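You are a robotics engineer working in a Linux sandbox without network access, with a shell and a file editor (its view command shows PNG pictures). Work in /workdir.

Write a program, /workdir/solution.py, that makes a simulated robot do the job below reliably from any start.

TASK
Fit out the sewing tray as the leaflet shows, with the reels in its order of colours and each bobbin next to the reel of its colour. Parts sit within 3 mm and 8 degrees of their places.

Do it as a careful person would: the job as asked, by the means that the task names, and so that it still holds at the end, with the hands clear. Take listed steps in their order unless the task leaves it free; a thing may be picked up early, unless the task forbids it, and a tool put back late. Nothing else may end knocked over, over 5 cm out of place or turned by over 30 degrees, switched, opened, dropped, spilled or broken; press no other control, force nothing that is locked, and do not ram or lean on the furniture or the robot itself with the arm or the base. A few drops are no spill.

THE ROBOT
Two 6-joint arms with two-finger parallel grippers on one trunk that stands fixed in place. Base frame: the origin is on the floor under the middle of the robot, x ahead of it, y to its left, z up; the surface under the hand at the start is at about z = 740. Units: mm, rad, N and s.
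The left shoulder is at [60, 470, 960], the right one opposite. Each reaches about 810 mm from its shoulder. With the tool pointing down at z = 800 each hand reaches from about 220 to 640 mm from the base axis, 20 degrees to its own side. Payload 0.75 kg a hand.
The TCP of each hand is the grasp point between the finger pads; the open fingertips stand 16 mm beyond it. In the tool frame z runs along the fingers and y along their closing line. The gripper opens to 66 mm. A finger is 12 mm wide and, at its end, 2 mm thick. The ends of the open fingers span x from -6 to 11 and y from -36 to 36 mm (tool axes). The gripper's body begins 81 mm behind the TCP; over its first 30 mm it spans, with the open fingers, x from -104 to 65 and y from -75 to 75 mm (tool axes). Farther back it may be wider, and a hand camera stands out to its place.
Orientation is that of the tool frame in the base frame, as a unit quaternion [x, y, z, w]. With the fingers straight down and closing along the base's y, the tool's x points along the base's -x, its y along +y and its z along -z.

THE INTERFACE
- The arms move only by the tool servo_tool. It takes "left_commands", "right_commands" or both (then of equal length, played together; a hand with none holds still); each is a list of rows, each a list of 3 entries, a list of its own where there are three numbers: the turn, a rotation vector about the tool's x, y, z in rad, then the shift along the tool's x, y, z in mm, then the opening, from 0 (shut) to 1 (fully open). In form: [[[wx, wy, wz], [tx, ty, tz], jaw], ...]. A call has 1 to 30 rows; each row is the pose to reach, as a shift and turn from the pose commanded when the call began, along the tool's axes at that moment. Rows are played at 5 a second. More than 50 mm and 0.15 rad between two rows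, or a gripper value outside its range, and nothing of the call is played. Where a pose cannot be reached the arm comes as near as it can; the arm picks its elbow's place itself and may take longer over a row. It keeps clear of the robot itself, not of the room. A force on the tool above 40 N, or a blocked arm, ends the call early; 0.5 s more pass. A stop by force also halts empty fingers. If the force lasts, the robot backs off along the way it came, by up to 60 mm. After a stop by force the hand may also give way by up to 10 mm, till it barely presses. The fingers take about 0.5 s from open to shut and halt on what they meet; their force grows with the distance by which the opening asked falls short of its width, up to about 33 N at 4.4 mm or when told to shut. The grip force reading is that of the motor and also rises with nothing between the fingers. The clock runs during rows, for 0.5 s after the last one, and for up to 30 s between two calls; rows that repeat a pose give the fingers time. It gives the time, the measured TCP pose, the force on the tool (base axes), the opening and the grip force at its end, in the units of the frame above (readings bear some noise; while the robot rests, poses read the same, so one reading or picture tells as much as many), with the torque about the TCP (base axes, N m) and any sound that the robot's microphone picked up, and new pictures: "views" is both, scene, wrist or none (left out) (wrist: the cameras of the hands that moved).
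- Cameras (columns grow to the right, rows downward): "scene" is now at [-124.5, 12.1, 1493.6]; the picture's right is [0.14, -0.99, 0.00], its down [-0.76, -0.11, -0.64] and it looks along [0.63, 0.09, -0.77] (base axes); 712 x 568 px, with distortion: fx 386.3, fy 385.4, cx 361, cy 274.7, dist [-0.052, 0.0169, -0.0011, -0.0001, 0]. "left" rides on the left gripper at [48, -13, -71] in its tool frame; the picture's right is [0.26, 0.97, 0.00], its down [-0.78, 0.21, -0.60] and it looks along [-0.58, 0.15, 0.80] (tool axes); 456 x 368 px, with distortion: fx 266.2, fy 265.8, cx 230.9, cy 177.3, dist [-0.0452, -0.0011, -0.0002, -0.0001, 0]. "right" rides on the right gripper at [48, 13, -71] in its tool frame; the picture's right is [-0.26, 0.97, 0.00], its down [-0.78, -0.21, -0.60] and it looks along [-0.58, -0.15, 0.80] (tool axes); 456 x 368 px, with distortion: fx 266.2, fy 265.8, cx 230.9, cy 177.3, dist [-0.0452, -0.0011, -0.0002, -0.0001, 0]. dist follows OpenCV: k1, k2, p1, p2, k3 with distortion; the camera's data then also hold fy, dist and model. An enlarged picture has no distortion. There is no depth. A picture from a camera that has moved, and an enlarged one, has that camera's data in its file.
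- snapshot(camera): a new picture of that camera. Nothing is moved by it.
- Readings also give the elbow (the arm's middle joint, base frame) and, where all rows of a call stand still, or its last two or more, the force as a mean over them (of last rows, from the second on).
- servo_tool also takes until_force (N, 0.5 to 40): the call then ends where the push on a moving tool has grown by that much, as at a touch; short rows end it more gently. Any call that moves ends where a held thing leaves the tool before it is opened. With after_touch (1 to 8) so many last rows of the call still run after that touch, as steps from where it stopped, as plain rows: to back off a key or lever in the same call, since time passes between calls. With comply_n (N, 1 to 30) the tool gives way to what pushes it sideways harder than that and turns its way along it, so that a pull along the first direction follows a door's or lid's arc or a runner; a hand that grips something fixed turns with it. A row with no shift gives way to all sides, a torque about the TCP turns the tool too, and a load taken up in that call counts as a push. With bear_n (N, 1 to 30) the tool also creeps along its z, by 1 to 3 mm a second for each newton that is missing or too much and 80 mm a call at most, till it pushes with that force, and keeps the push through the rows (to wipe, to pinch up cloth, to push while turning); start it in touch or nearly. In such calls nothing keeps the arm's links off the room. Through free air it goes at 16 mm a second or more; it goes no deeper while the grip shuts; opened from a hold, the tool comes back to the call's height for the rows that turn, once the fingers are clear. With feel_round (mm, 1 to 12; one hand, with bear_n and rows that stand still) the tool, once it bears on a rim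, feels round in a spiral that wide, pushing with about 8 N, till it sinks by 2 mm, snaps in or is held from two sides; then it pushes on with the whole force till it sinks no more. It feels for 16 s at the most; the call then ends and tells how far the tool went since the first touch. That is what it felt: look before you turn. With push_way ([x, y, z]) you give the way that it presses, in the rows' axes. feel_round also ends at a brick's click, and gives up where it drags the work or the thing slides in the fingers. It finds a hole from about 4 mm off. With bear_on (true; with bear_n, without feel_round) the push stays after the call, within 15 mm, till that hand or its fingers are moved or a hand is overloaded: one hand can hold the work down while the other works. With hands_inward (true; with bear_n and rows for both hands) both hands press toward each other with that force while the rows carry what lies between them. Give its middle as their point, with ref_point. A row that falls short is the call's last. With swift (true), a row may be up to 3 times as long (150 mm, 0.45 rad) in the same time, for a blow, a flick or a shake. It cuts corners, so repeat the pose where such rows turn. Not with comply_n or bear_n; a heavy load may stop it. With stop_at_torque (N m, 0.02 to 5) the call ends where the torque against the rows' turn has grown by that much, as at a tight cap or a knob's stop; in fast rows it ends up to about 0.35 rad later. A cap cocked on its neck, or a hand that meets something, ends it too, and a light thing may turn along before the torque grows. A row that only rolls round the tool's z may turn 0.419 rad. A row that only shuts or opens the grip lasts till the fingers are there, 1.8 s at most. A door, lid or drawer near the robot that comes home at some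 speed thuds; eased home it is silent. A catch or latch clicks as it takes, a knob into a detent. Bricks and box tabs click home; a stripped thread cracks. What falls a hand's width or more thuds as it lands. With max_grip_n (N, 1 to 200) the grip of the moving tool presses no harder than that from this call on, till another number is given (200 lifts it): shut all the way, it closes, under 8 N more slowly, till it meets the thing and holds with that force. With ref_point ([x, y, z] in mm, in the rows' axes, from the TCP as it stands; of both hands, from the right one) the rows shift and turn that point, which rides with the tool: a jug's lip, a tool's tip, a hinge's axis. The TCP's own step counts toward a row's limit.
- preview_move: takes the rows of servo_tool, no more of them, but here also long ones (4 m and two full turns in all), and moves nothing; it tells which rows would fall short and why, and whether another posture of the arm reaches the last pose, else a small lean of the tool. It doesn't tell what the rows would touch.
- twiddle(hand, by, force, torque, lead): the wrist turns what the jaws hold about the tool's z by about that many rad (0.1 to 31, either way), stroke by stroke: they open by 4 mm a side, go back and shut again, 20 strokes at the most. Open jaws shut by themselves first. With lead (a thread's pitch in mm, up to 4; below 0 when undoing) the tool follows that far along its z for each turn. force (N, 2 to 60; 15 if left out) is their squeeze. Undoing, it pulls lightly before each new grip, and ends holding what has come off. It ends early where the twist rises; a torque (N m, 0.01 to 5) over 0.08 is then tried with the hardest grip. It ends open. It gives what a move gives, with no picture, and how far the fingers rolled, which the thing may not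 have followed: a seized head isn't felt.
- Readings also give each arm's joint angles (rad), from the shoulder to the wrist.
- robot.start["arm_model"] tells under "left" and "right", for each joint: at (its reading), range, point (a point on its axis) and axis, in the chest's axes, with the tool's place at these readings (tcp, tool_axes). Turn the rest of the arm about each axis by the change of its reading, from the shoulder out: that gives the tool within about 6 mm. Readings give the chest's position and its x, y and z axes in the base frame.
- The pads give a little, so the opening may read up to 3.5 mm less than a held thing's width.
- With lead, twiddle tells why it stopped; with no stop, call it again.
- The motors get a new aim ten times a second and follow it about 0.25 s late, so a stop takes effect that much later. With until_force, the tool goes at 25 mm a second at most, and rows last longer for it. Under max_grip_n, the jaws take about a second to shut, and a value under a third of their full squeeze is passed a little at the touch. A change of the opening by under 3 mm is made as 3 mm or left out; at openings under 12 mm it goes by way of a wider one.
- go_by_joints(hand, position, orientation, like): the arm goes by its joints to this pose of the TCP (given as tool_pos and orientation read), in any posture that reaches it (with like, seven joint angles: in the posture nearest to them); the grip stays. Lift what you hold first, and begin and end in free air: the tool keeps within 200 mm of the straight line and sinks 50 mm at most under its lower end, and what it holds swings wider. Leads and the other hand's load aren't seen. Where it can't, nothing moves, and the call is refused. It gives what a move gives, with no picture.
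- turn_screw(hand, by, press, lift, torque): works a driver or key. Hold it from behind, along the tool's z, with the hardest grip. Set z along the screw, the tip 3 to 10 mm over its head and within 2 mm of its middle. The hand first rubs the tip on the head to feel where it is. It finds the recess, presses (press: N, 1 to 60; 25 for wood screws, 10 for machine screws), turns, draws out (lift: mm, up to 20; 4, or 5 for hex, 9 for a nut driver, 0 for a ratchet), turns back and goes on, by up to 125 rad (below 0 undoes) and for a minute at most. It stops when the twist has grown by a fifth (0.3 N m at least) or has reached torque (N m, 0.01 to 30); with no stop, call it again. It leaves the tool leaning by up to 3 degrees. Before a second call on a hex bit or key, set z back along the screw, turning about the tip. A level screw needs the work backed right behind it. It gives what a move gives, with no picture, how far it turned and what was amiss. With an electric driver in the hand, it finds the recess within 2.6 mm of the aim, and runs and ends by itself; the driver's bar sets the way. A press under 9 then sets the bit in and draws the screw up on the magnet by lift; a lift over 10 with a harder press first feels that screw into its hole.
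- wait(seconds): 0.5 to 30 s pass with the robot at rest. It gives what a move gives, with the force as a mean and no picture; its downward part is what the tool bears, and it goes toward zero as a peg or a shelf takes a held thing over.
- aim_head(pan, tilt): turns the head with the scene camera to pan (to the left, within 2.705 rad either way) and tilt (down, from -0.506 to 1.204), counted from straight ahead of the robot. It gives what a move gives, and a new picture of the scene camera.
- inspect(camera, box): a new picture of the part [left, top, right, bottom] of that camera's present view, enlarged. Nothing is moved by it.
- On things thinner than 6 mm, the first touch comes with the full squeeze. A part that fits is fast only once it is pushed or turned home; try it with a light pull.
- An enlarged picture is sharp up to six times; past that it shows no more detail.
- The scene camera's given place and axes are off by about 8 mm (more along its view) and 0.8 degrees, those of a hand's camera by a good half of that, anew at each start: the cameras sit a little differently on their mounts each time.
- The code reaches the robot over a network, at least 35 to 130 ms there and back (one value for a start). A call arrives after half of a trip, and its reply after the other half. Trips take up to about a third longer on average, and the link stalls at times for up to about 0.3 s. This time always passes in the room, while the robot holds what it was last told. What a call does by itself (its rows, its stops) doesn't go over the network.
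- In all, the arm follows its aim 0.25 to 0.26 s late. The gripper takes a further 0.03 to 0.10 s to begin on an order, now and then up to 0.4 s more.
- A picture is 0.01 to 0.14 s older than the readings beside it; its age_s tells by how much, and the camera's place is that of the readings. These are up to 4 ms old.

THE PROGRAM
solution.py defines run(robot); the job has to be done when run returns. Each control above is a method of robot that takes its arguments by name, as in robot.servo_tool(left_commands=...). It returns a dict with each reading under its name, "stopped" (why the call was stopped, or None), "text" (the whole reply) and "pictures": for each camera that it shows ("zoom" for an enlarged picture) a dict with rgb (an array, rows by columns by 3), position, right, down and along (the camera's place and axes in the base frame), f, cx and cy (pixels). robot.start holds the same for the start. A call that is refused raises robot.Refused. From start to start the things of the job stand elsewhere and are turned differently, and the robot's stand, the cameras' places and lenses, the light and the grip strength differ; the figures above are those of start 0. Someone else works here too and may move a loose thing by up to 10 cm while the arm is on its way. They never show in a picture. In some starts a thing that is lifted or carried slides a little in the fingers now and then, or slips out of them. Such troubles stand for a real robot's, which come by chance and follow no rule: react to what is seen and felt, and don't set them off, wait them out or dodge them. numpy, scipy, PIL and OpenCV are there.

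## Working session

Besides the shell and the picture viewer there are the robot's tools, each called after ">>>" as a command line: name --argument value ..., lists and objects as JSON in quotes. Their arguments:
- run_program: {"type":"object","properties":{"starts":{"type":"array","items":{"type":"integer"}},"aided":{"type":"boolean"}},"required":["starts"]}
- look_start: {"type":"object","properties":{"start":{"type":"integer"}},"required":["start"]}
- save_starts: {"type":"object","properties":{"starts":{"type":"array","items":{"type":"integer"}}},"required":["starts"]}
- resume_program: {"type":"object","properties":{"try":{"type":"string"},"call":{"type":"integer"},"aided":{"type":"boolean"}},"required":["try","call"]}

Start 0 reads:
clock: 0.0
left_tool_pos: [384.1, 366.0, 1033.3]
left_orientation: [0.001, 1.0, 0.001, -0.004]
left_wrist_force: [-0.3, 0.1, 1.1]
left_ft_torque: [0.05, 0.01, -0.02]
left_width: 66.0
left_finger_force: 0.1
left_joint angles: [0.311, -0.052, 0.0, 1.723, 0.0, 1.482, 0.309]
left_elbow: [102.0, 457.0, 1263.0]
right_tool_pos: [287.3, -37.9, 1061.5]
right_orientation: [-0.001, 1.0, -0.005, -0.003]
right_wrist_force: [-0.6, 0.4, 0.4]
right_ft_torque: [-0.01, -0.02, -0.02]
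right_width: 66.0
right_finger_force: 0.1
right_joint angles: [1.087, 0.511, 0.0, 0.829, 0.0, 1.813, 1.084]
right_elbow: [152.1, -294.0, 1193.1]
chest position: [-0.1, 0.0, 960.0]
chest axes: [[1.0, 0.0, 0.0], [0.0, 1.0, 0.0], [0.0, 0.0, 1.0]]
head pan, tilt: [0.145, 0.88]
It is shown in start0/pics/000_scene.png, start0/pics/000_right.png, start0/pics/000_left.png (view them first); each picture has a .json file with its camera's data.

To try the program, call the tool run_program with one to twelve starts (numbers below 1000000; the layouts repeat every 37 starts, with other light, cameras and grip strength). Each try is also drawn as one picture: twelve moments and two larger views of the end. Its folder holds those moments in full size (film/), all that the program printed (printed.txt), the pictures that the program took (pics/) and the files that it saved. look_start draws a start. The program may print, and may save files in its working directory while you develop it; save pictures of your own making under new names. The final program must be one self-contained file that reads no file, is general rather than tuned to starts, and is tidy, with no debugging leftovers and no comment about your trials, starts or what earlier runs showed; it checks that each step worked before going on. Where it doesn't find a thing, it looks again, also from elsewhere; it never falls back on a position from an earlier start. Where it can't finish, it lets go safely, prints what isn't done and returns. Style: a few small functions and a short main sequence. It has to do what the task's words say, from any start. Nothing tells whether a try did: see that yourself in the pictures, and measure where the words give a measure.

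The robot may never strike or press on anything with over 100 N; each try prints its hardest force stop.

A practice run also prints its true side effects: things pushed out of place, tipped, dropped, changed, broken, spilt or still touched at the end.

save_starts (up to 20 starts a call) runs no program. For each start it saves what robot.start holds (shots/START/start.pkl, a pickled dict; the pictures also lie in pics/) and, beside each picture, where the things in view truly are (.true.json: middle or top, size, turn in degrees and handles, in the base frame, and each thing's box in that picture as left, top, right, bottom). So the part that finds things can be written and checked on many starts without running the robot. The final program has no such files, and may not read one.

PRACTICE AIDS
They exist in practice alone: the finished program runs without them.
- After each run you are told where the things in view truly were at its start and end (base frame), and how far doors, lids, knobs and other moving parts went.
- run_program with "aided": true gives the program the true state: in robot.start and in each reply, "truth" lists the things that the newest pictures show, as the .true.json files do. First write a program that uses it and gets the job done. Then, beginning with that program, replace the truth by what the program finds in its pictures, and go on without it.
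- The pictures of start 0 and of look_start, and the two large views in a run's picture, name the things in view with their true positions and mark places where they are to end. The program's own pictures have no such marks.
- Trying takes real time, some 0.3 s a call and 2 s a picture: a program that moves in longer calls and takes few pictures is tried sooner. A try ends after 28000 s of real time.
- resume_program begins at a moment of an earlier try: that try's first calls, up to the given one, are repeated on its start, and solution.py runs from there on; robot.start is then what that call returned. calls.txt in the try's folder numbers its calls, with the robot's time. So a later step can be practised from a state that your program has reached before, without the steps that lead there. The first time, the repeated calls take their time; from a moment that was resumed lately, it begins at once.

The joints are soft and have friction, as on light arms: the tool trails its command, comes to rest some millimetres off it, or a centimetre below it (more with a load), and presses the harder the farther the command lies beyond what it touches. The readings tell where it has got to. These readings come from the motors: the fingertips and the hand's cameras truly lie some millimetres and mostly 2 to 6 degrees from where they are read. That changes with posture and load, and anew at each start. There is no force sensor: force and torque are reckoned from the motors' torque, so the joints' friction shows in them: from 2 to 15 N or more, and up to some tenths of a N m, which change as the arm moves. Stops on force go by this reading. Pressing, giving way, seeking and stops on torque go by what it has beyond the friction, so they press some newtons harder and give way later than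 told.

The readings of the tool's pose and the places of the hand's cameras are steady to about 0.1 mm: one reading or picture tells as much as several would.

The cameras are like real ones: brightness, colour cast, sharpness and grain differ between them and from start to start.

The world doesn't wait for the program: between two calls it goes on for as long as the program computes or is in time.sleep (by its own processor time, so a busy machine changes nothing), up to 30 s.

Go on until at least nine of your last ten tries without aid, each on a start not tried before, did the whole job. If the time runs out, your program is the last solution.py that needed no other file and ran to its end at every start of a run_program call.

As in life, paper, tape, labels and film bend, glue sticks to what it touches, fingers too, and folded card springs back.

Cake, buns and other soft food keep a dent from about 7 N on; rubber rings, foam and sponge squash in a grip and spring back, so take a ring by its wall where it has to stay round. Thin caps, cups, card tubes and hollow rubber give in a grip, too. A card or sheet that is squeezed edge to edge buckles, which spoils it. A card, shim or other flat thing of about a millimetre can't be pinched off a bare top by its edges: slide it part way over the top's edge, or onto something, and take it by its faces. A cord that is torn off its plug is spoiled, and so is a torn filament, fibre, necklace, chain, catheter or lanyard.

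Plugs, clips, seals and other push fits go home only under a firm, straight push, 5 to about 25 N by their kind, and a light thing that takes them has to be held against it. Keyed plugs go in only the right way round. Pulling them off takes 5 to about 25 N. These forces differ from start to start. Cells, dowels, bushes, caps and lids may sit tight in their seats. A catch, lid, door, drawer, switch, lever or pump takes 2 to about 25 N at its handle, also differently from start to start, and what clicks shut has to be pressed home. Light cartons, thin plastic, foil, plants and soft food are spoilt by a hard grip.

```bash
cd /workdir; ls -laR . | head -50; cat start0/pics/*.json; nproc; python3 -V; pip list 2>/dev/null | head -50
```

```text
.:
total 16
drwxr-xr-x  4 agent agent 4096 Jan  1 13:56 .
drwxr-xr-x 22 root  root  4096 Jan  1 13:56 ..
drwxr-xr-x  2 agent agent 4096 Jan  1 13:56 pics
drwxr-xr-x  3 agent agent 4096 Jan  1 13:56 start0

./pics:
total 8
drwxr-xr-x 2 agent agent 4096 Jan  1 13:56 .
drwxr-xr-x 4 agent agent 4096 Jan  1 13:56 ..

./start0:
total 12
drwxr-xr-x 3 agent agent 4096 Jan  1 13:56 .
drwxr-xr-x 4 agent agent 4096 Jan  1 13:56 ..
drwxr-xr-x 2 agent agent 4096 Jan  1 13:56 pics

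./start0/pics:
total 992
drwxr-xr-x 2 agent agent   4096 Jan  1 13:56 .
drwxr-xr-x 3 agent agent   4096 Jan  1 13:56 ..
-rw-r--r-- 1 agent agent    275 Jan  1  1970 000_left.json
-rw-r--r-- 1 agent agent 216381 Jan  1  1970 000_left.png
-rw-r--r-- 1 agent agent    277 Jan  1  1970 000_right.json
-rw-r--r-- 1 agent agent 240302 Jan  1  1970 000_right.png
-rw-r--r-- 1 agent agent    273 Jan  1  1970 000_scene.json
-rw-r--r-- 1 agent agent 534014 Jan  1  1970 000_scene.png
{"position": [337.3, 352.9, 1104.1], "right": [-0.255, 0.9669, 0.0047], "down": [0.7809, 0.2031, 0.5908], "along": [0.5704, 0.1543, -0.8068], "f": 266.2, "cx": 230.9, "cy": 177.3, "fy": 265.8, "dist": [-0.0452, -0.0011, -0.0002, -0.0001, 0], "model": "radial", "age_s": 0.03}{"position": [238.9, -24.4, 1132.1], "right": [0.2545, 0.967, -0.0113], "down": [0.7789, -0.1981, 0.595], "along": [0.5731, -0.1603, -0.8036], "f": 266.2, "cx": 230.9, "cy": 177.3, "fy": 265.8, "dist": [-0.0452, -0.0011, -0.0002, -0.0001, 0], "model": "radial", "age_s": 0.024}{"position": [-124.5, 12.1, 1493.6], "right": [0.1442, -0.9896, 0.0], "down": [-0.7622, -0.111, -0.6377], "along": [0.631, 0.0919, -0.7703], "f": 386.3, "cx": 361.0, "cy": 274.7, "fy": 385.4, "dist": [-0.052, 0.0169, -0.0011, -0.0001, 0], "model": "radial", "age_s": 0.032}2
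Python 3.13.15
```

View /workdir/start0/pics/000_scene.png

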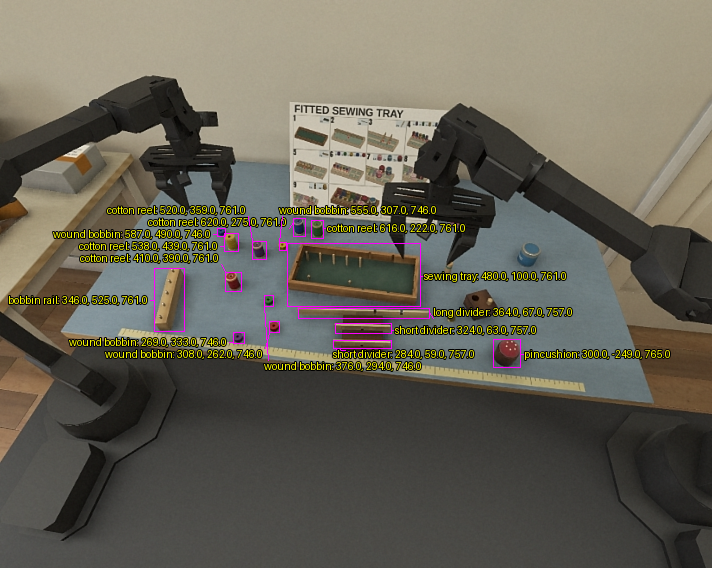

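View /workdir/start0/pics/000_right.png

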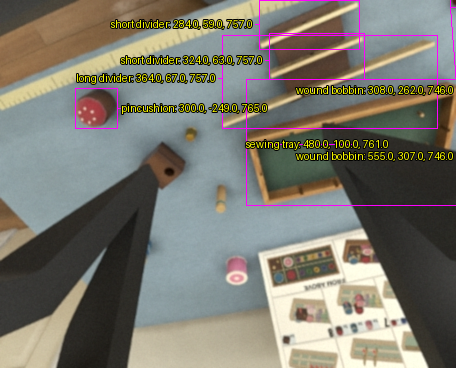

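View /workdir/start0/pics/000_left.png

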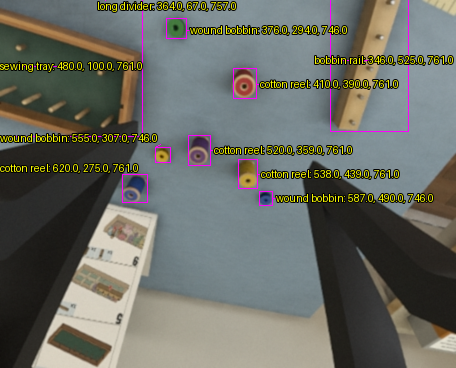

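>>> save_starts --starts '[0,1,2,3,4,5,6,7,8,9,10,11,12,13,14,15,16,17,18,19]'

```text
shots/0: start.pkl, pics/000_scene.true.json, pics/000_right.true.json, pics/000_left.true.json
shots/1: start.pkl, pics/000_scene.true.json, pics/000_right.true.json, pics/000_left.true.json
shots/2: start.pkl, pics/000_scene.true.json, pics/000_right.true.json, pics/000_left.true.json
shots/3: start.pkl, pics/000_scene.true.json, pics/000_right.true.json, pics/000_left.true.json
shots/4: start.pkl, pics/000_scene.true.json, pics/000_right.true.json, pics/000_left.true.json
shots/5: start.pkl, pics/000_scene.true.json, pics/000_right.true.json, pics/000_left.true.json
shots/6: start.pkl, pics/000_scene.true.json, pics/000_right.true.json, pics/000_left.true.json
shots/7: start.pkl, pics/000_scene.true.json, pics/000_right.true.json, pics/000_left.true.json
shots/8: start.pkl, pics/000_scene.true.json, pics/000_right.true.json, pics/000_left.true.json
shots/9: start.pkl, pics/000_scene.true.json, pics/000_right.true.json, pics/000_left.true.json
shots/10: start.pkl, pics/000_scene.true.json, pics/000_right.true.json, pics/000_left.true.json
shots/11: start.pkl, pics/000_scene.true.json, pics/000_right.true.json, pics/000_left.true.json
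shots/12: start.pkl, pics/000_scene.true.json, pics/000_right.true.json, pics/000_left.true.json
shots/13: start.pkl, pics/000_scene.true.json, pics/000_right.true.json, pics/000_left.true.json
shots/14: start.pkl, pics/000_scene.true.json, pics/000_right.true.json, pics/000_left.true.json
shots/15: start.pkl, pics/000_scene.true.json, pics/000_right.true.json, pics/000_left.true.json
shots/16: start.pkl, pics/000_scene.true.json, pics/000_right.true.json, pics/000_left.true.json
shots/17: start.pkl, pics/000_scene.true.json, pics/000_right.true.json, pics/000_left.true.json
shots/18: start.pkl, pics/000_scene.true.json, pics/000_right.true.json, pics/000_left.true.json
shots/19: start.pkl, pics/000_scene.true.json, pics/000_right.true.json, pics/000_left.true.json
```

>>> look_start --start 1

```text
clock: 0.0
left_tool_pos: [399.5, 207.8, 1001.2]
left_orientation: [0.0, 1.0, 0.004, -0.004]
left_wrist_force: [-0.4, 0.1, -0.1]
left_ft_torque: [-0.01, -0.02, -0.02]
left_width: 65.9
left_finger_force: 0.1
left_joint angles: [0.66, 0.255, 0.0, 1.429, -0.002, 1.47, 0.658]
left_elbow: [165.0, 388.3, 1235.0]
right_tool_pos: [333.8, -117.0, 1051.4]
right_orientation: [0.0, 1.0, -0.003, -0.003]
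right_wrist_force: [-0.5, 0.6, 0.9]
right_ft_torque: [0.0, -0.02, -0.01]
right_width: 65.9
right_finger_force: 0.0
right_joint angles: [0.911, 0.316, 0.0, 1.173, 0.0, 1.663, 0.911]
right_elbow: [152.0, -352.1, 1227.1]
chest position: [-0.1, -0.1, 959.8]
chest axes: [[1.0, 0.0004, 0.0], [-0.0004, 1.0, 0.0], [0.0, 0.0, 1.0]]
head pan, tilt: [0.07, 0.958]
pictures: runs/002_start1/pics/000_scene.png, runs/002_start1/pics/000_right.png, runs/002_start1/pics/000_left.png
```

```bash
cd /workdir; cat shots/0/pics/000_scene.true.json; echo; cat shots/1/pics/000_scene.true.json; python3 -c "
import pickle
d=pickle.load(open('shots/0/start.pkl','rb'))
for k,v in d.items():
    if k=='pictures':
        for c,p in v.items(): print(c,{a:(b if a!='rgb' else b.shape) for a,b in p.items()})
    else: print(k,v)
"; python3 -c "import cv2,scipy,numpy,PIL; print(cv2.__version__,scipy.__version__,numpy.__version__,PIL.__version__)"; free -g
```

```text
{"time_s": 0.0, "things": [{"name": "sewing tray", "centre": [480.0, 100.0, 761.0], "size": [308.0, 133.0, 42.0], "yaw": -91.0, "tilt": 0, "foot_top_z": [740.0, 782.0], "box": [287, 243, 420, 306]}, {"name": "long divider", "centre": [364.0, 67.0, 757.0], "size": [297.0, 5.0, 24.0], "yaw": -84.0, "tilt": 0, "foot_top_z": [745.0, 769.0], "box": [298, 308, 429, 318]}, {"name": "short divider", "centre": [284.0, 59.0, 757.0], "size": [122.0, 5.0, 24.0], "yaw": -84.0, "tilt": 0, "foot_top_z": [745.0, 769.0], "box": [333, 340, 391, 348]}, {"name": "short divider", "centre": [324.0, 63.0, 757.0], "size": [122.0, 5.0, 24.0], "yaw": -84.0, "tilt": 0, "foot_top_z": [745.0, 769.0], "box": [335, 323, 391, 333]}, {"name": "bobbin rail", "centre": [346.0, 525.0, 761.0], "size": [162.0, 26.0, 43.0], "yaw": -167.0, "tilt": 0, "foot_top_z": [740.0, 783.0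], "box": [154, 268, 184, 331]}, {"name": "cotton reel", "centre": [410.0, 390.0, 761.0], "size": [27.0, 27.0, 42.0], "yaw": 17.0, "tilt": 0, "foot_top_z": [740.0, 782.0], "box": [225, 272, 241, 291]}, {"name": "wound bobbin", "centre": [308.0, 262.0, 746.0], "size": [20.0, 20.0, 12.0], "yaw": 93.0, "tilt": 0, "foot_top_z": [740.0, 752.0], "box": [269, 321, 279, 332]}, {"name": "cotton reel", "centre": [620.0, 275.0, 761.0], "size": [27.0, 27.0, 42.0], "yaw": -129.0, "tilt": 0, "foot_top_z": [740.0, 782.0], "box": [293, 218, 305, 236]}, {"name": "wound bobbin", "centre": [587.0, 490.0, 746.0], "size": [20.0, 20.0, 12.0], "yaw": -151.0, "tilt": 0, "foot_top_z": [740.0, 752.0], "box": [217, 228, 225, 236]}, {"name": "cotton reel", "centre": [538.0, 439.0, 761.0], "size": [27.0, 27.0, 42.0], "yaw": 149.0, "tilt": 0, "foot_top_z": [740.0, 782.0], "box": [224, 233, 238, 251]}, {"name": "wound bobbin", "centre": [555.0, 307.0, 746.0], "size": [20.0, 20.0, 12.0], "yaw": -76.0, "tilt": 0, "foot_top_z": [740.0, 752.0], "box": [279, 242, 286, 250]}, {"name": "cotton reel", "centre": [616.0, 222.0, 761.0], "size": [27.0, 27.0, 42.0], "yaw": -99.0, "tilt": 0, "foot_top_z": [740.0, 782.0], "box": [311, 220, 323, 238]}, {"name": "wound bobbin", "centre": [376.0, 294.0, 746.0], "size": [20.0, 20.0, 12.0], "yaw": 25.0, "tilt": 0, "foot_top_z": [740.0, 752.0], "box": [264, 295, 273, 306]}, {"name": "cotton reel", "centre": [520.0, 359.0, 761.0], "size": [27.0, 27.0, 42.0], "yaw": 148.0, "tilt": 0, "foot_top_z": [740.0, 782.0], "box": [252, 241, 266, 259]}, {"name": "wound bobbin", "centre": [269.0, 333.0, 746.0], "size": [20.0, 20.0, 12.0], "yaw": 115.0, "tilt": 0, "foot_top_z": [740.0, 752.0], "box": [233, 332, 244, 343]}, {"name": "pincushion", "centre": [300.0, -249.0, 765.0], "size":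 [46.0, 46.0, 51.0], "yaw": 45.0, "tilt": 0, "foot_top_z": [740.0, 791.0], "box": [493, 339, 520, 367]}]}
{"time_s": 0.0, "things": [{"name": "sewing tray", "centre": [485.0, -60.0, 761.0], "size": [308.0, 133.0, 42.0], "yaw": -94.0, "tilt": 0, "foot_top_z": [740.0, 782.0], "box": [344, 220, 466, 276]}, {"name": "long divider", "centre": [365.0, 69.0, 757.0], "size": [297.0, 5.0, 24.0], "yaw": -97.0, "tilt": 0, "foot_top_z": [745.0, 769.0], "box": [295, 269, 414, 295]}, {"name": "short divider", "centre": [285.0, 79.0, 757.0], "size": [122.0, 5.0, 24.0], "yaw": -97.0, "tilt": 0, "foot_top_z": [745.0, 769.0], "box": [321, 302, 372, 317]}, {"name": "short divider", "centre": [325.0, 74.0, 757.0], "size": [122.0, 5.0, 24.0], "yaw": -97.0, "tilt": 0, "foot_top_z": [745.0, 769.0], "box": [325, 288, 376, 302]}, {"name": "bobbin rail", "centre": [451.0, 510.0, 761.0], "size": [162.0, 26.0, 43.0], "yaw": 21.0, "tilt": 0, "foot_top_z": [740.0, 783.0], "box": [186, 221, 202, 275]}, {"name": "cotton reel", "centre": [474.0, 290.0, 761.0], "size": [27.0, 27.0, 42.0], "yaw": -95.0, "tilt": 0, "foot_top_z": [740.0, 782.0], "box": [268, 234, 281, 252]}, {"name": "wound bobbin", "centre": [505.0, 152.0, 746.0], "size": [20.0, 20.0, 12.0], "yaw": 59.0, "tilt": 0, "foot_top_z": [740.0, 752.0], "box": [324, 237, 331, 244]}, {"name": "cotton reel", "centre": [621.0, 173.0, 761.0], "size": [27.0, 27.0, 42.0], "yaw": -4.0, "tilt": 0, "foot_top_z": [740.0, 782.0], "box": [319, 199, 330, 215]}, {"name": "wound bobbin", "centre": [427.0, 348.0, 746.0], "size": [20.0, 20.0, 12.0], "yaw": 100.0, "tilt": 0, "foot_top_z": [740.0, 752.0], "box": [246, 255, 255, 263]}, {"name": "cotton reel", "centre": [547.0, 345.0, 761.0], "size": [27.0, 27.0, 42.0], "yaw": -10.0, "tilt": 0, "foot_top_z": [740.0, 782.0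], "box": [254, 214, 268, 231]}, {"name": "wound bobbin", "centre": [308.0, 272.0, 746.0], "size": [20.0, 20.0, 12.0], "yaw": 133.0, "tilt": 0, "foot_top_z": [740.0, 752.0], "box": [264, 295, 273, 304]}, {"name": "cotton reel", "centre": [568.0, 192.0, 761.0], "size": [27.0, 27.0, 42.0], "yaw": -177.0, "tilt": 0, "foot_top_z": [740.0, 782.0], "box": [310, 211, 321, 228]}, {"name": "wound bobbin", "centre": [433.0, 148.0, 746.0], "size": [20.0, 20.0, 12.0], "yaw": -153.0, "tilt": 0, "foot_top_z": [740.0, 752.0], "box": [322, 256, 330, 265]}, {"name": "cotton reel", "centre": [664.0, 232.0, 761.0], "size": [27.0, 27.0, 42.0], "yaw": 172.0, "tilt": 0, "foot_top_z": [740.0, 782.0], "box": [304, 189, 312, 204]}, {"name": "wound bobbin", "centre": [305.0, 346.0, 746.0], "size": [20.0, 20.0, 12.0], "yaw": 124.0, "tilt": 0, "foot_top_z": [740.0, 752.0], "box": [235, 294, 244, 303]}, {"name": "pincushion", "centre": [630.0, -87.0, 765.0], "size": [46.0, 46.0, 51.0], "yaw": -100.0, "tilt": 0, "foot_top_z": [740.0, 791.0], "box": [406, 198, 423, 219]}]}stopped None
text clock: 0.0
left_tool_pos: [384.1, 366.0, 1033.3]
left_orientation: [0.001, 1.0, 0.001, -0.004]
left_wrist_force: [-0.3, 0.1, 1.1]
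left_ft_torque: [0.05, 0.01, -0.02]
left_width: 66.0
left_finger_force: 0.1
left_joint angles: [0.311, -0.052, 0.0, 1.723, 0.0, 1.482, 0.309]
left_elbow: [102.0, 457.0, 1263.0]
right_tool_pos: [287.3, -37.9, 1061.5]
right_orientation: [-0.001, 1.0, -0.005, -0.003]
right_wrist_force: [-0.6, 0.4, 0.4]
right_ft_torque: [-0.01, -0.02, -0.02]
right_width: 66.0
right_finger_force: 0.1
right_joint angles: [1.087, 0.511, 0.0, 0.829, 0.0, 1.813, 1.084]
right_elbow: [152.1, -294.0, 1193.1]
chest position: [-0.1, 0.0, 960.0]
chest axes: [[1.0, 0.0, 0.0], [0.0, 1.0, 0.0], [0.0, 0.0, 1.0]]
head pan, tilt: [0.145, 0.88]
clock 0.0
left_tool_pos [384.1, 366.0, 1033.3]
left_orientation [0.001, 1.0, 0.001, -0.004]
left_wrist_force [-0.3, 0.1, 1.1]
left_ft_torque [0.05, 0.01, -0.02]
left_width 66.0
left_finger_force 0.1
left_joint angles [0.311, -0.052, 0.0, 1.723, 0.0, 1.482, 0.309]
left_elbow [102.0, 457.0, 1263.0]
right_tool_pos [287.3, -37.9, 1061.5]
right_orientation [-0.001, 1.0, -0.005, -0.003]
right_wrist_force [-0.6, 0.4, 0.4]
right_ft_torque [-0.01, -0.02, -0.02]
right_width 66.0
right_finger_force 0.1
right_joint angles [1.087, 0.511, 0.0, 0.829, 0.0, 1.813, 1.084]
right_elbow [152.1, -294.0, 1193.1]
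chest position [-0.1, 0.0, 960.0]
chest axes [[1.0, 0.0, 0.0], [0.0, 1.0, 0.0], [0.0, 0.0, 1.0]]
head pan, tilt [0.145, 0.88]
scene {'position': array([-124.5,   12.1, 1493.6]), 'right': array([ 0.1442, -0.9896,  0.    ]), 'down': array([-0.7622, -0.111 , -0.6377]), 'along': array([ 0.631 ,  0.0919, -0.7703]), 'f': 386.3, 'cx': 361.0, 'cy': 274.7, 'fy': 385.4, 'dist': array([-0.052 ,  0.0169, -0.0011, -0.0001,  0.    ]), 'model': 'radial', 'age_s': 0.032, 'rgb': (568, 712, 3)}
right {'position': array([ 238.9,  -24.4, 1132.1]), 'right': array([ 0.2545,  0.967 , -0.0113]), 'down': array([ 0.7789, -0.1981,  0.595 ]), 'along': array([ 0.5731, -0.1603, -0.8036]), 'f': 266.2, 'cx': 230.9, 'cy': 177.3, 'fy': 265.8, 'dist': array([-0.0452, -0.0011, -0.0002, -0.0001,  0.    ]), 'model': 'radial', 'age_s': 0.024, 'rgb': (368, 456, 3)}
left {'position': array([ 337.3,  352.9, 1104.1]), 'right': array([-0.255 ,  0.9669,  0.0047]), 'down': array([0.7809, 0.2031, 0.5908]), 'along': array([ 0.5704,  0.1543, -0.8068]), 'f': 266.2, 'cx': 230.9, 'cy': 177.3, 'fy': 265.8, 'dist': array([-0.0452, -0.0011, -0.0002, -0.0001,  0.    ]), 'model': 'radial', 'age_s': 0.03, 'rgb': (368, 456, 3)}
arm_model {'left': {'at': [0.3098, -0.05253, 0.0, 1.72247, 0.0007, 1.48196, 0.30805], 'range': [[-3.05433, 3.05433], [-1.81514, 1.22173], [0.0, 0.0], [0.03491, 3.10669], [-3.05433, 3.05433], [-1.8326, 2.19911], [-3.05433, 3.05433]], 'point': [[60.0, 470.0, -48.0], [60.0, 470.0, 0.0], [60.0, 470.0, 0.0], [101.6, 456.7, 302.7], [291.2, 396.0, 282.9], [385.9, 365.6, 273.1], [384.9, 365.9, 168.3]], 'axis': [[0.0, 0.0, -1.0], [0.3049, 0.9524, 0.0], [0.0, 0.0, 0.0], [0.3049, 0.9524, 0.0], [-0.9477, 0.3034, 0.0989], [0.3049, 0.9524, -0.0007], [0.0098, -0.0024, 0.9999]], 'slides': [False, False, False, False, False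, False, False], 'tcp': [384.0, 366.1, 73.3], 'tool_axes': [[-1.0, 0.0009, 0.0091], [0.0009, 1.0, 0.0024], [-0.0091, 0.0024, -1.0]]}, 'right': {'at': [1.08664, 0.51121, 0.0, 0.82903, 0.0007, 1.81392, 1.08437], 'range': [[-3.05433, 3.05433], [-1.81514, 1.22173], [0.0, 0.0], [0.03491, 3.10669], [-3.05433, 3.05433], [-1.8326, 2.19911], [-3.05433, 3.05433]], 'point': [[60.0, -470.0, -48.1], [60.0, -470.0, 0.0], [60.0, -470.0, 0.0], [152.5, -294.1, 232.5], [243.1, -121.8, 278.2], [288.4, -35.7, 301.1], [287.8, -36.8, 196.4]], 'axis': [[0.0, 0.0, 1.0], [-0.885, 0.4655, 0.0], [0.0, 0.0, 0.0], [-0.885, 0.4655, 0.0], [0.4532, 0.8616, 0.2285], [-0.8851, 0.4654, 0.0007], [-0.0064, -0.0107, -0.9999]], 'slides': [False, False, False, False, False, False, False], 'tcp': [287.2, -37.8, 101.4], 'tool_axes': [[-1.0, -0.0016, 0.0057], [-0.0017, 0.9999, -0.0107], [-0.0056, -0.0107, -0.9999]]}}
4.12.0 1.16.1 2.3.5 12.3.0
               total        used        free      shared  buff/cache   available
Mem:               3           0           3           0           0           3
Swap:              0           0           0
```

View /workdir/runs/002_start1/pics/000_scene.png

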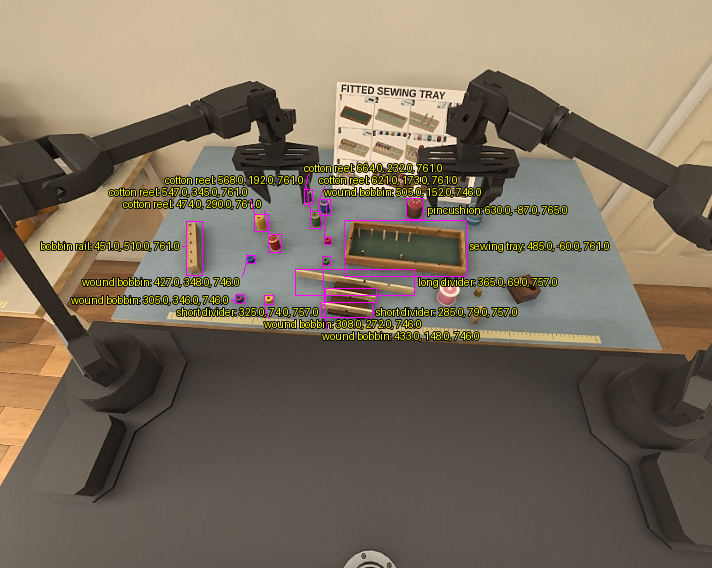

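>>> save_starts --starts '[20,21,22,23,24,25,26,27,28,29,30,31,32,33,34,35,36]'

```text
shots/20: start.pkl, pics/000_scene.true.json, pics/000_right.true.json, pics/000_left.true.json
shots/21: start.pkl, pics/000_scene.true.json, pics/000_right.true.json, pics/000_left.true.json
shots/22: start.pkl, pics/000_scene.true.json, pics/000_right.true.json, pics/000_left.true.json
shots/23: start.pkl, pics/000_scene.true.json, pics/000_right.true.json, pics/000_left.true.json
shots/24: start.pkl, pics/000_scene.true.json, pics/000_right.true.json, pics/000_left.true.json
shots/25: start.pkl, pics/000_scene.true.json, pics/000_right.true.json, pics/000_left.true.json
shots/26: start.pkl, pics/000_scene.true.json, pics/000_right.true.json, pics/000_left.true.json
shots/27: start.pkl, pics/000_scene.true.json, pics/000_right.true.json, pics/000_left.true.json
shots/28: start.pkl, pics/000_scene.true.json, pics/000_right.true.json, pics/000_left.true.json
shots/29: start.pkl, pics/000_scene.true.json, pics/000_right.true.json, pics/000_left.true.json
shots/30: start.pkl, pics/000_scene.true.json, pics/000_right.true.json, pics/000_left.true.json
shots/31: start.pkl, pics/000_scene.true.json, pics/000_right.true.json, pics/000_left.true.json
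shots/32: start.pkl, pics/000_scene.true.json, pics/000_right.true.json, pics/000_left.true.json
shots/33: start.pkl, pics/000_scene.true.json, pics/000_right.true.json, pics/000_left.true.json
shots/34: start.pkl, pics/000_scene.true.json, pics/000_right.true.json, pics/000_left.true.json
shots/35: start.pkl, pics/000_scene.true.json, pics/000_right.true.json, pics/000_left.true.json
shots/36: start.pkl, pics/000_scene.true.json, pics/000_right.true.json, pics/000_left.true.json
```

```bash
cd /workdir; cat > solution.py <<'EOF'
import numpy as np
from scipy.spatial.transform import Rotation as R
def run(robot):
    s=robot.start
    DOWN=R.from_quat([0,1,0,0])
    def rows(hand,s,p):
        p0=np.array(s[hand+'_tool_pos']); R0=R.from_quat(s[hand+'_orientation'])
        d=R0.inv().apply(np.array(p)-p0)
        return [[[0,0,0],list(d*(i+1)/14),1] for i in range(14)]
    r=robot.servo_tool(left_commands=rows('left',s,[300,560,1050]),right_commands=rows('right',s,[300,-520,1050]),views='both')
    print(r['text'])
    r=robot.aim_head(pan=0.1,tilt=0.7)
    print(r['text'])
    p=r['pictures']['scene']
    def proj(X):
        d=np.array(X)-p['position']
        return p['cx']+p['f']*d@p['right']/(d@p['along']),p['cy']+p['f']*d@p['down']/(d@p['along'])
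    u,v=proj([720,20,880])
    z=robot.inspect(camera='scene',box=[int(u-110),int(v-85),int(u+110),int(v+85)])
    print(z['text'], z['pictures']['zoom']['rgb'].shape,{k:v for k,v in z['pictures']['zoom'].items() if k!='rgb'})
    for du in (-45,45):
        for dv in (-35,35):
            z=robot.inspect(camera='scene',box=[int(u+du-59),int(v+dv-47),int(u+du+59),int(v+dv+47)])
    for X in ([480,100,760],[330,60,760],[346,525,760],[300,-249,760],[500,350,760],[480,20,760],[480,180,760]):
        u,v=proj(X)
        w=59 if X[1]!=100 else 90
        z=robot.inspect(camera='scene',box=[int(u-w),int(v-w*.8),int(u+w),int(v+w*.8)])
    print(z['text'], z['pictures']['zoom']['rgb'].shape)
EOF
```

```text
(no output)
```

>>> run_program --starts '[0]'

```text
start 0: the program ran to its end; ended at 6 s after 14 calls; force stops 0; side effects: none; picture: runs/004_start0/film.png
truly, at the start (base frame, mm): sewing tray middle [480.0, 100.0, 761.0], turned -91.0 degrees; long divider middle [364.0, 67.0, 757.0], turned -84.0 degrees; short divider middle [284.0, 59.0, 757.0], turned -84.0 degrees; short divider middle [324.0, 63.0, 757.0], turned -84.0 degrees; bobbin rail middle [346.0, 525.0, 761.0], turned -167.0 degrees; cotton reel middle [410.0, 390.0, 761.0], turned 17.0 degrees; wound bobbin middle [308.0, 262.0, 746.0], turned 93.0 degrees; cotton reel middle [620.0, 275.0, 761.0], turned -129.0 degrees; wound bobbin middle [587.0, 490.0, 746.0], turned -151.0 degrees; cotton reel middle [538.0, 439.0, 761.0], turned 149.0 degrees; wound bobbin middle [555.0, 307.0, 746.0], turned -76.0 degrees; cotton reel middle [616.0, 222.0, 761.0], turned -99.0 degrees; wound bobbin middle [376.0, 294.0, 746.0], turned 25.0 degrees; cotton reel middle [520.0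, 359.0, 761.0], turned 148.0 degrees; wound bobbin middle [269.0, 333.0, 746.0], turned 115.0 degrees; pincushion middle [300.0, -249.0, 765.0], turned 45.0 degrees
truly, at the end (base frame, mm): sewing tray middle [480.0, 100.0, 761.0], turned -91.0 degrees; long divider middle [364.0, 67.0, 757.0], turned -84.0 degrees; short divider middle [284.0, 59.0, 757.0], turned -84.0 degrees; short divider middle [324.0, 63.0, 757.0], turned -84.0 degrees; bobbin rail middle [346.0, 525.0, 761.0], turned -167.0 degrees; cotton reel middle [410.0, 390.0, 761.0], turned 17.0 degrees; wound bobbin middle [308.0, 262.0, 746.0], turned 93.0 degrees; cotton reel middle [620.0, 275.0, 761.0], turned -129.0 degrees; wound bobbin middle [587.0, 490.0, 746.0], turned -151.0 degrees; cotton reel middle [538.0, 439.0, 761.0], turned 149.0 degrees; wound bobbin middle [555.0, 307.0, 746.0], turned -76.0 degrees; cotton reel middle [616.0, 222.0, 761.0], turned -99.0 degrees; wound bobbin middle [376.0, 294.0, 746.0], turned 25.0 degrees; cotton reel middle [520.0, 359.0, 761.0], turned 148.0 degrees; wound bobbin middle [269.0, 333.0, 746.0], turned 115.0 degrees; pincushion middle [300.0, -249.0, 765.0], turned 45.0 degrees
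clock: 3.4
left_tool_pos: [303.4, 560.6, 1047.4]
left_orientation: [0.001, 1.0, -0.004, -0.004]
left_wrist_force: [3.9, 1.3, 2.1]
left_ft_torque: [0.06, -0.08, 0.01]
left_width: 66.0
left_finger_force: 0.0
left_joint angles: [-0.36, -0.319, 0.0, 1.944, 0.003, 1.527, -0.361]
left_elbow: [25.0, 457.0, 1264.1]
right_tool_pos: [296.5, -518.4, 1047.6]
right_orientation: [-0.002, 1.0, 0.005, -0.001]
right_wrist_force: [0.2, 0.8, -0.1]
right_ft_torque: [0.04, 0.11, -0.04]
right_width: 66.0
right_finger_force: 0.0
right_joint angles: [-0.208, -0.384, 0.0, 1.998, 0.007, 1.532, -0.213]
right_elbow: [3.8, -458.1, 1260.2]
left joints allow a turn about the tool's z of: [2.618, -3.316]
right joints allow a turn about the tool's z of: [3.142, -2.793]
chest position: [-0.1, 0.0, 960.0]
chest axes: [[1.0, 0.0, 0.0], [0.0, 1.0, 0.0], [0.0, 0.0, 1.0]]
head pan, tilt: [0.145, 0.88]
clock: 4.6
left_tool_pos: [302.9, 561.0, 1047.2]
left_orientation: [0.0, 1.0, -0.004, -0.004]
left_wrist_force: [3.5, 1.2, 1.7]
left_ft_torque: [0.06, -0.07, -0.02]
left_width: 66.0
left_finger_force: 0.0
left_joint angles: [-0.361, -0.319, 0.0, 1.946, 0.003, 1.527, -0.363]
left_elbow: [25.0, 457.0, 1264.1]
right_tool_pos: [296.5, -520.0, 1047.4]
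right_orientation: [-0.001, 1.0, 0.005, -0.001]
right_wrist_force: [-0.8, 0.3, -0.4]
right_ft_torque: [-0.01, 0.02, -0.01]
right_width: 66.0
right_finger_force: 0.1
right_joint angles: [-0.216, -0.384, 0.0, 1.998, 0.009, 1.532, -0.22]
right_elbow: [3.8, -458.1, 1260.2]
chest position: [-0.1, 0.0, 960.0]
chest axes: [[1.0, 0.0, 0.0], [0.0, 1.0, 0.0], [0.0, 0.0, 1.0]]
head pan, tilt: [0.098, 0.702]
3.21 times; it has an f, cx and cy of its own (571, 712, 3) {'position': array([-114.6,    9.2, 1509.2]), 'right': array([ 0.0981, -0.9952,  0.    ]), 'down': array([-0.6429, -0.0634, -0.7633]), 'along': array([ 0.7597,  0.0749, -0.646 ]), 'f': 1240.1, 'cx': 271.0, 'cy': 355.7, 'age_s': 0.049}
5.98 times; it has an f, cx and cy of its own (571, 712, 3)
```

```bash
cd /workdir; ls runs/004_start0 runs/004_start0/*; cat runs/004_start0/calls.txt | cut -c1-200
```

```text
runs/004_start0/calls.txt
runs/004_start0/film.png
runs/004_start0/printed.txt
runs/004_start0/solution.py

runs/004_start0:
calls.txt
film
film.png
pics
printed.txt
solution.py

runs/004_start0/film:
00_0s.png
01_0s.png
02_3s.png
03_3s.png
04_3s.png
05_3s.png
06_5s.png
07_5s.png
08_5s.png
09_5s.png
10_6s.png
11_6s.png

runs/004_start0/pics:
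000_left.json
000_left.png
000_right.json
000_right.png
000_scene.json
000_scene.png
001_left.json
001_left.png
001_right.json
001_right.png
001_scene.json
001_scene.png
002_scene.json
002_scene.png
003_zoom.json
003_zoom.png
004_zoom.json
004_zoom.png
005_zoom.json
005_zoom.png
006_zoom.json
006_zoom.png
007_zoom.json
007_zoom.png
008_zoom.json
008_zoom.png
009_zoom.json
009_zoom.png
010_zoom.json
010_zoom.png
011_zoom.json
011_zoom.png
012_zoom.json
012_zoom.png
013_zoom.json
013_zoom.png
014_zoom.json
014_zoom.png
1 3.4 s servo_tool
2 4.6 s aim_head
3 4.8 s inspect
4 4.9 s inspect
5 5.0 s inspect
6 5.1 s inspect
7 5.2 s inspect
8 5.3 s inspect
9 5.4 s inspect
10 5.5 s inspect
11 5.6 s inspect
12 5.7 s inspect
13 5.8 s inspect
14 6.0 s inspect
```

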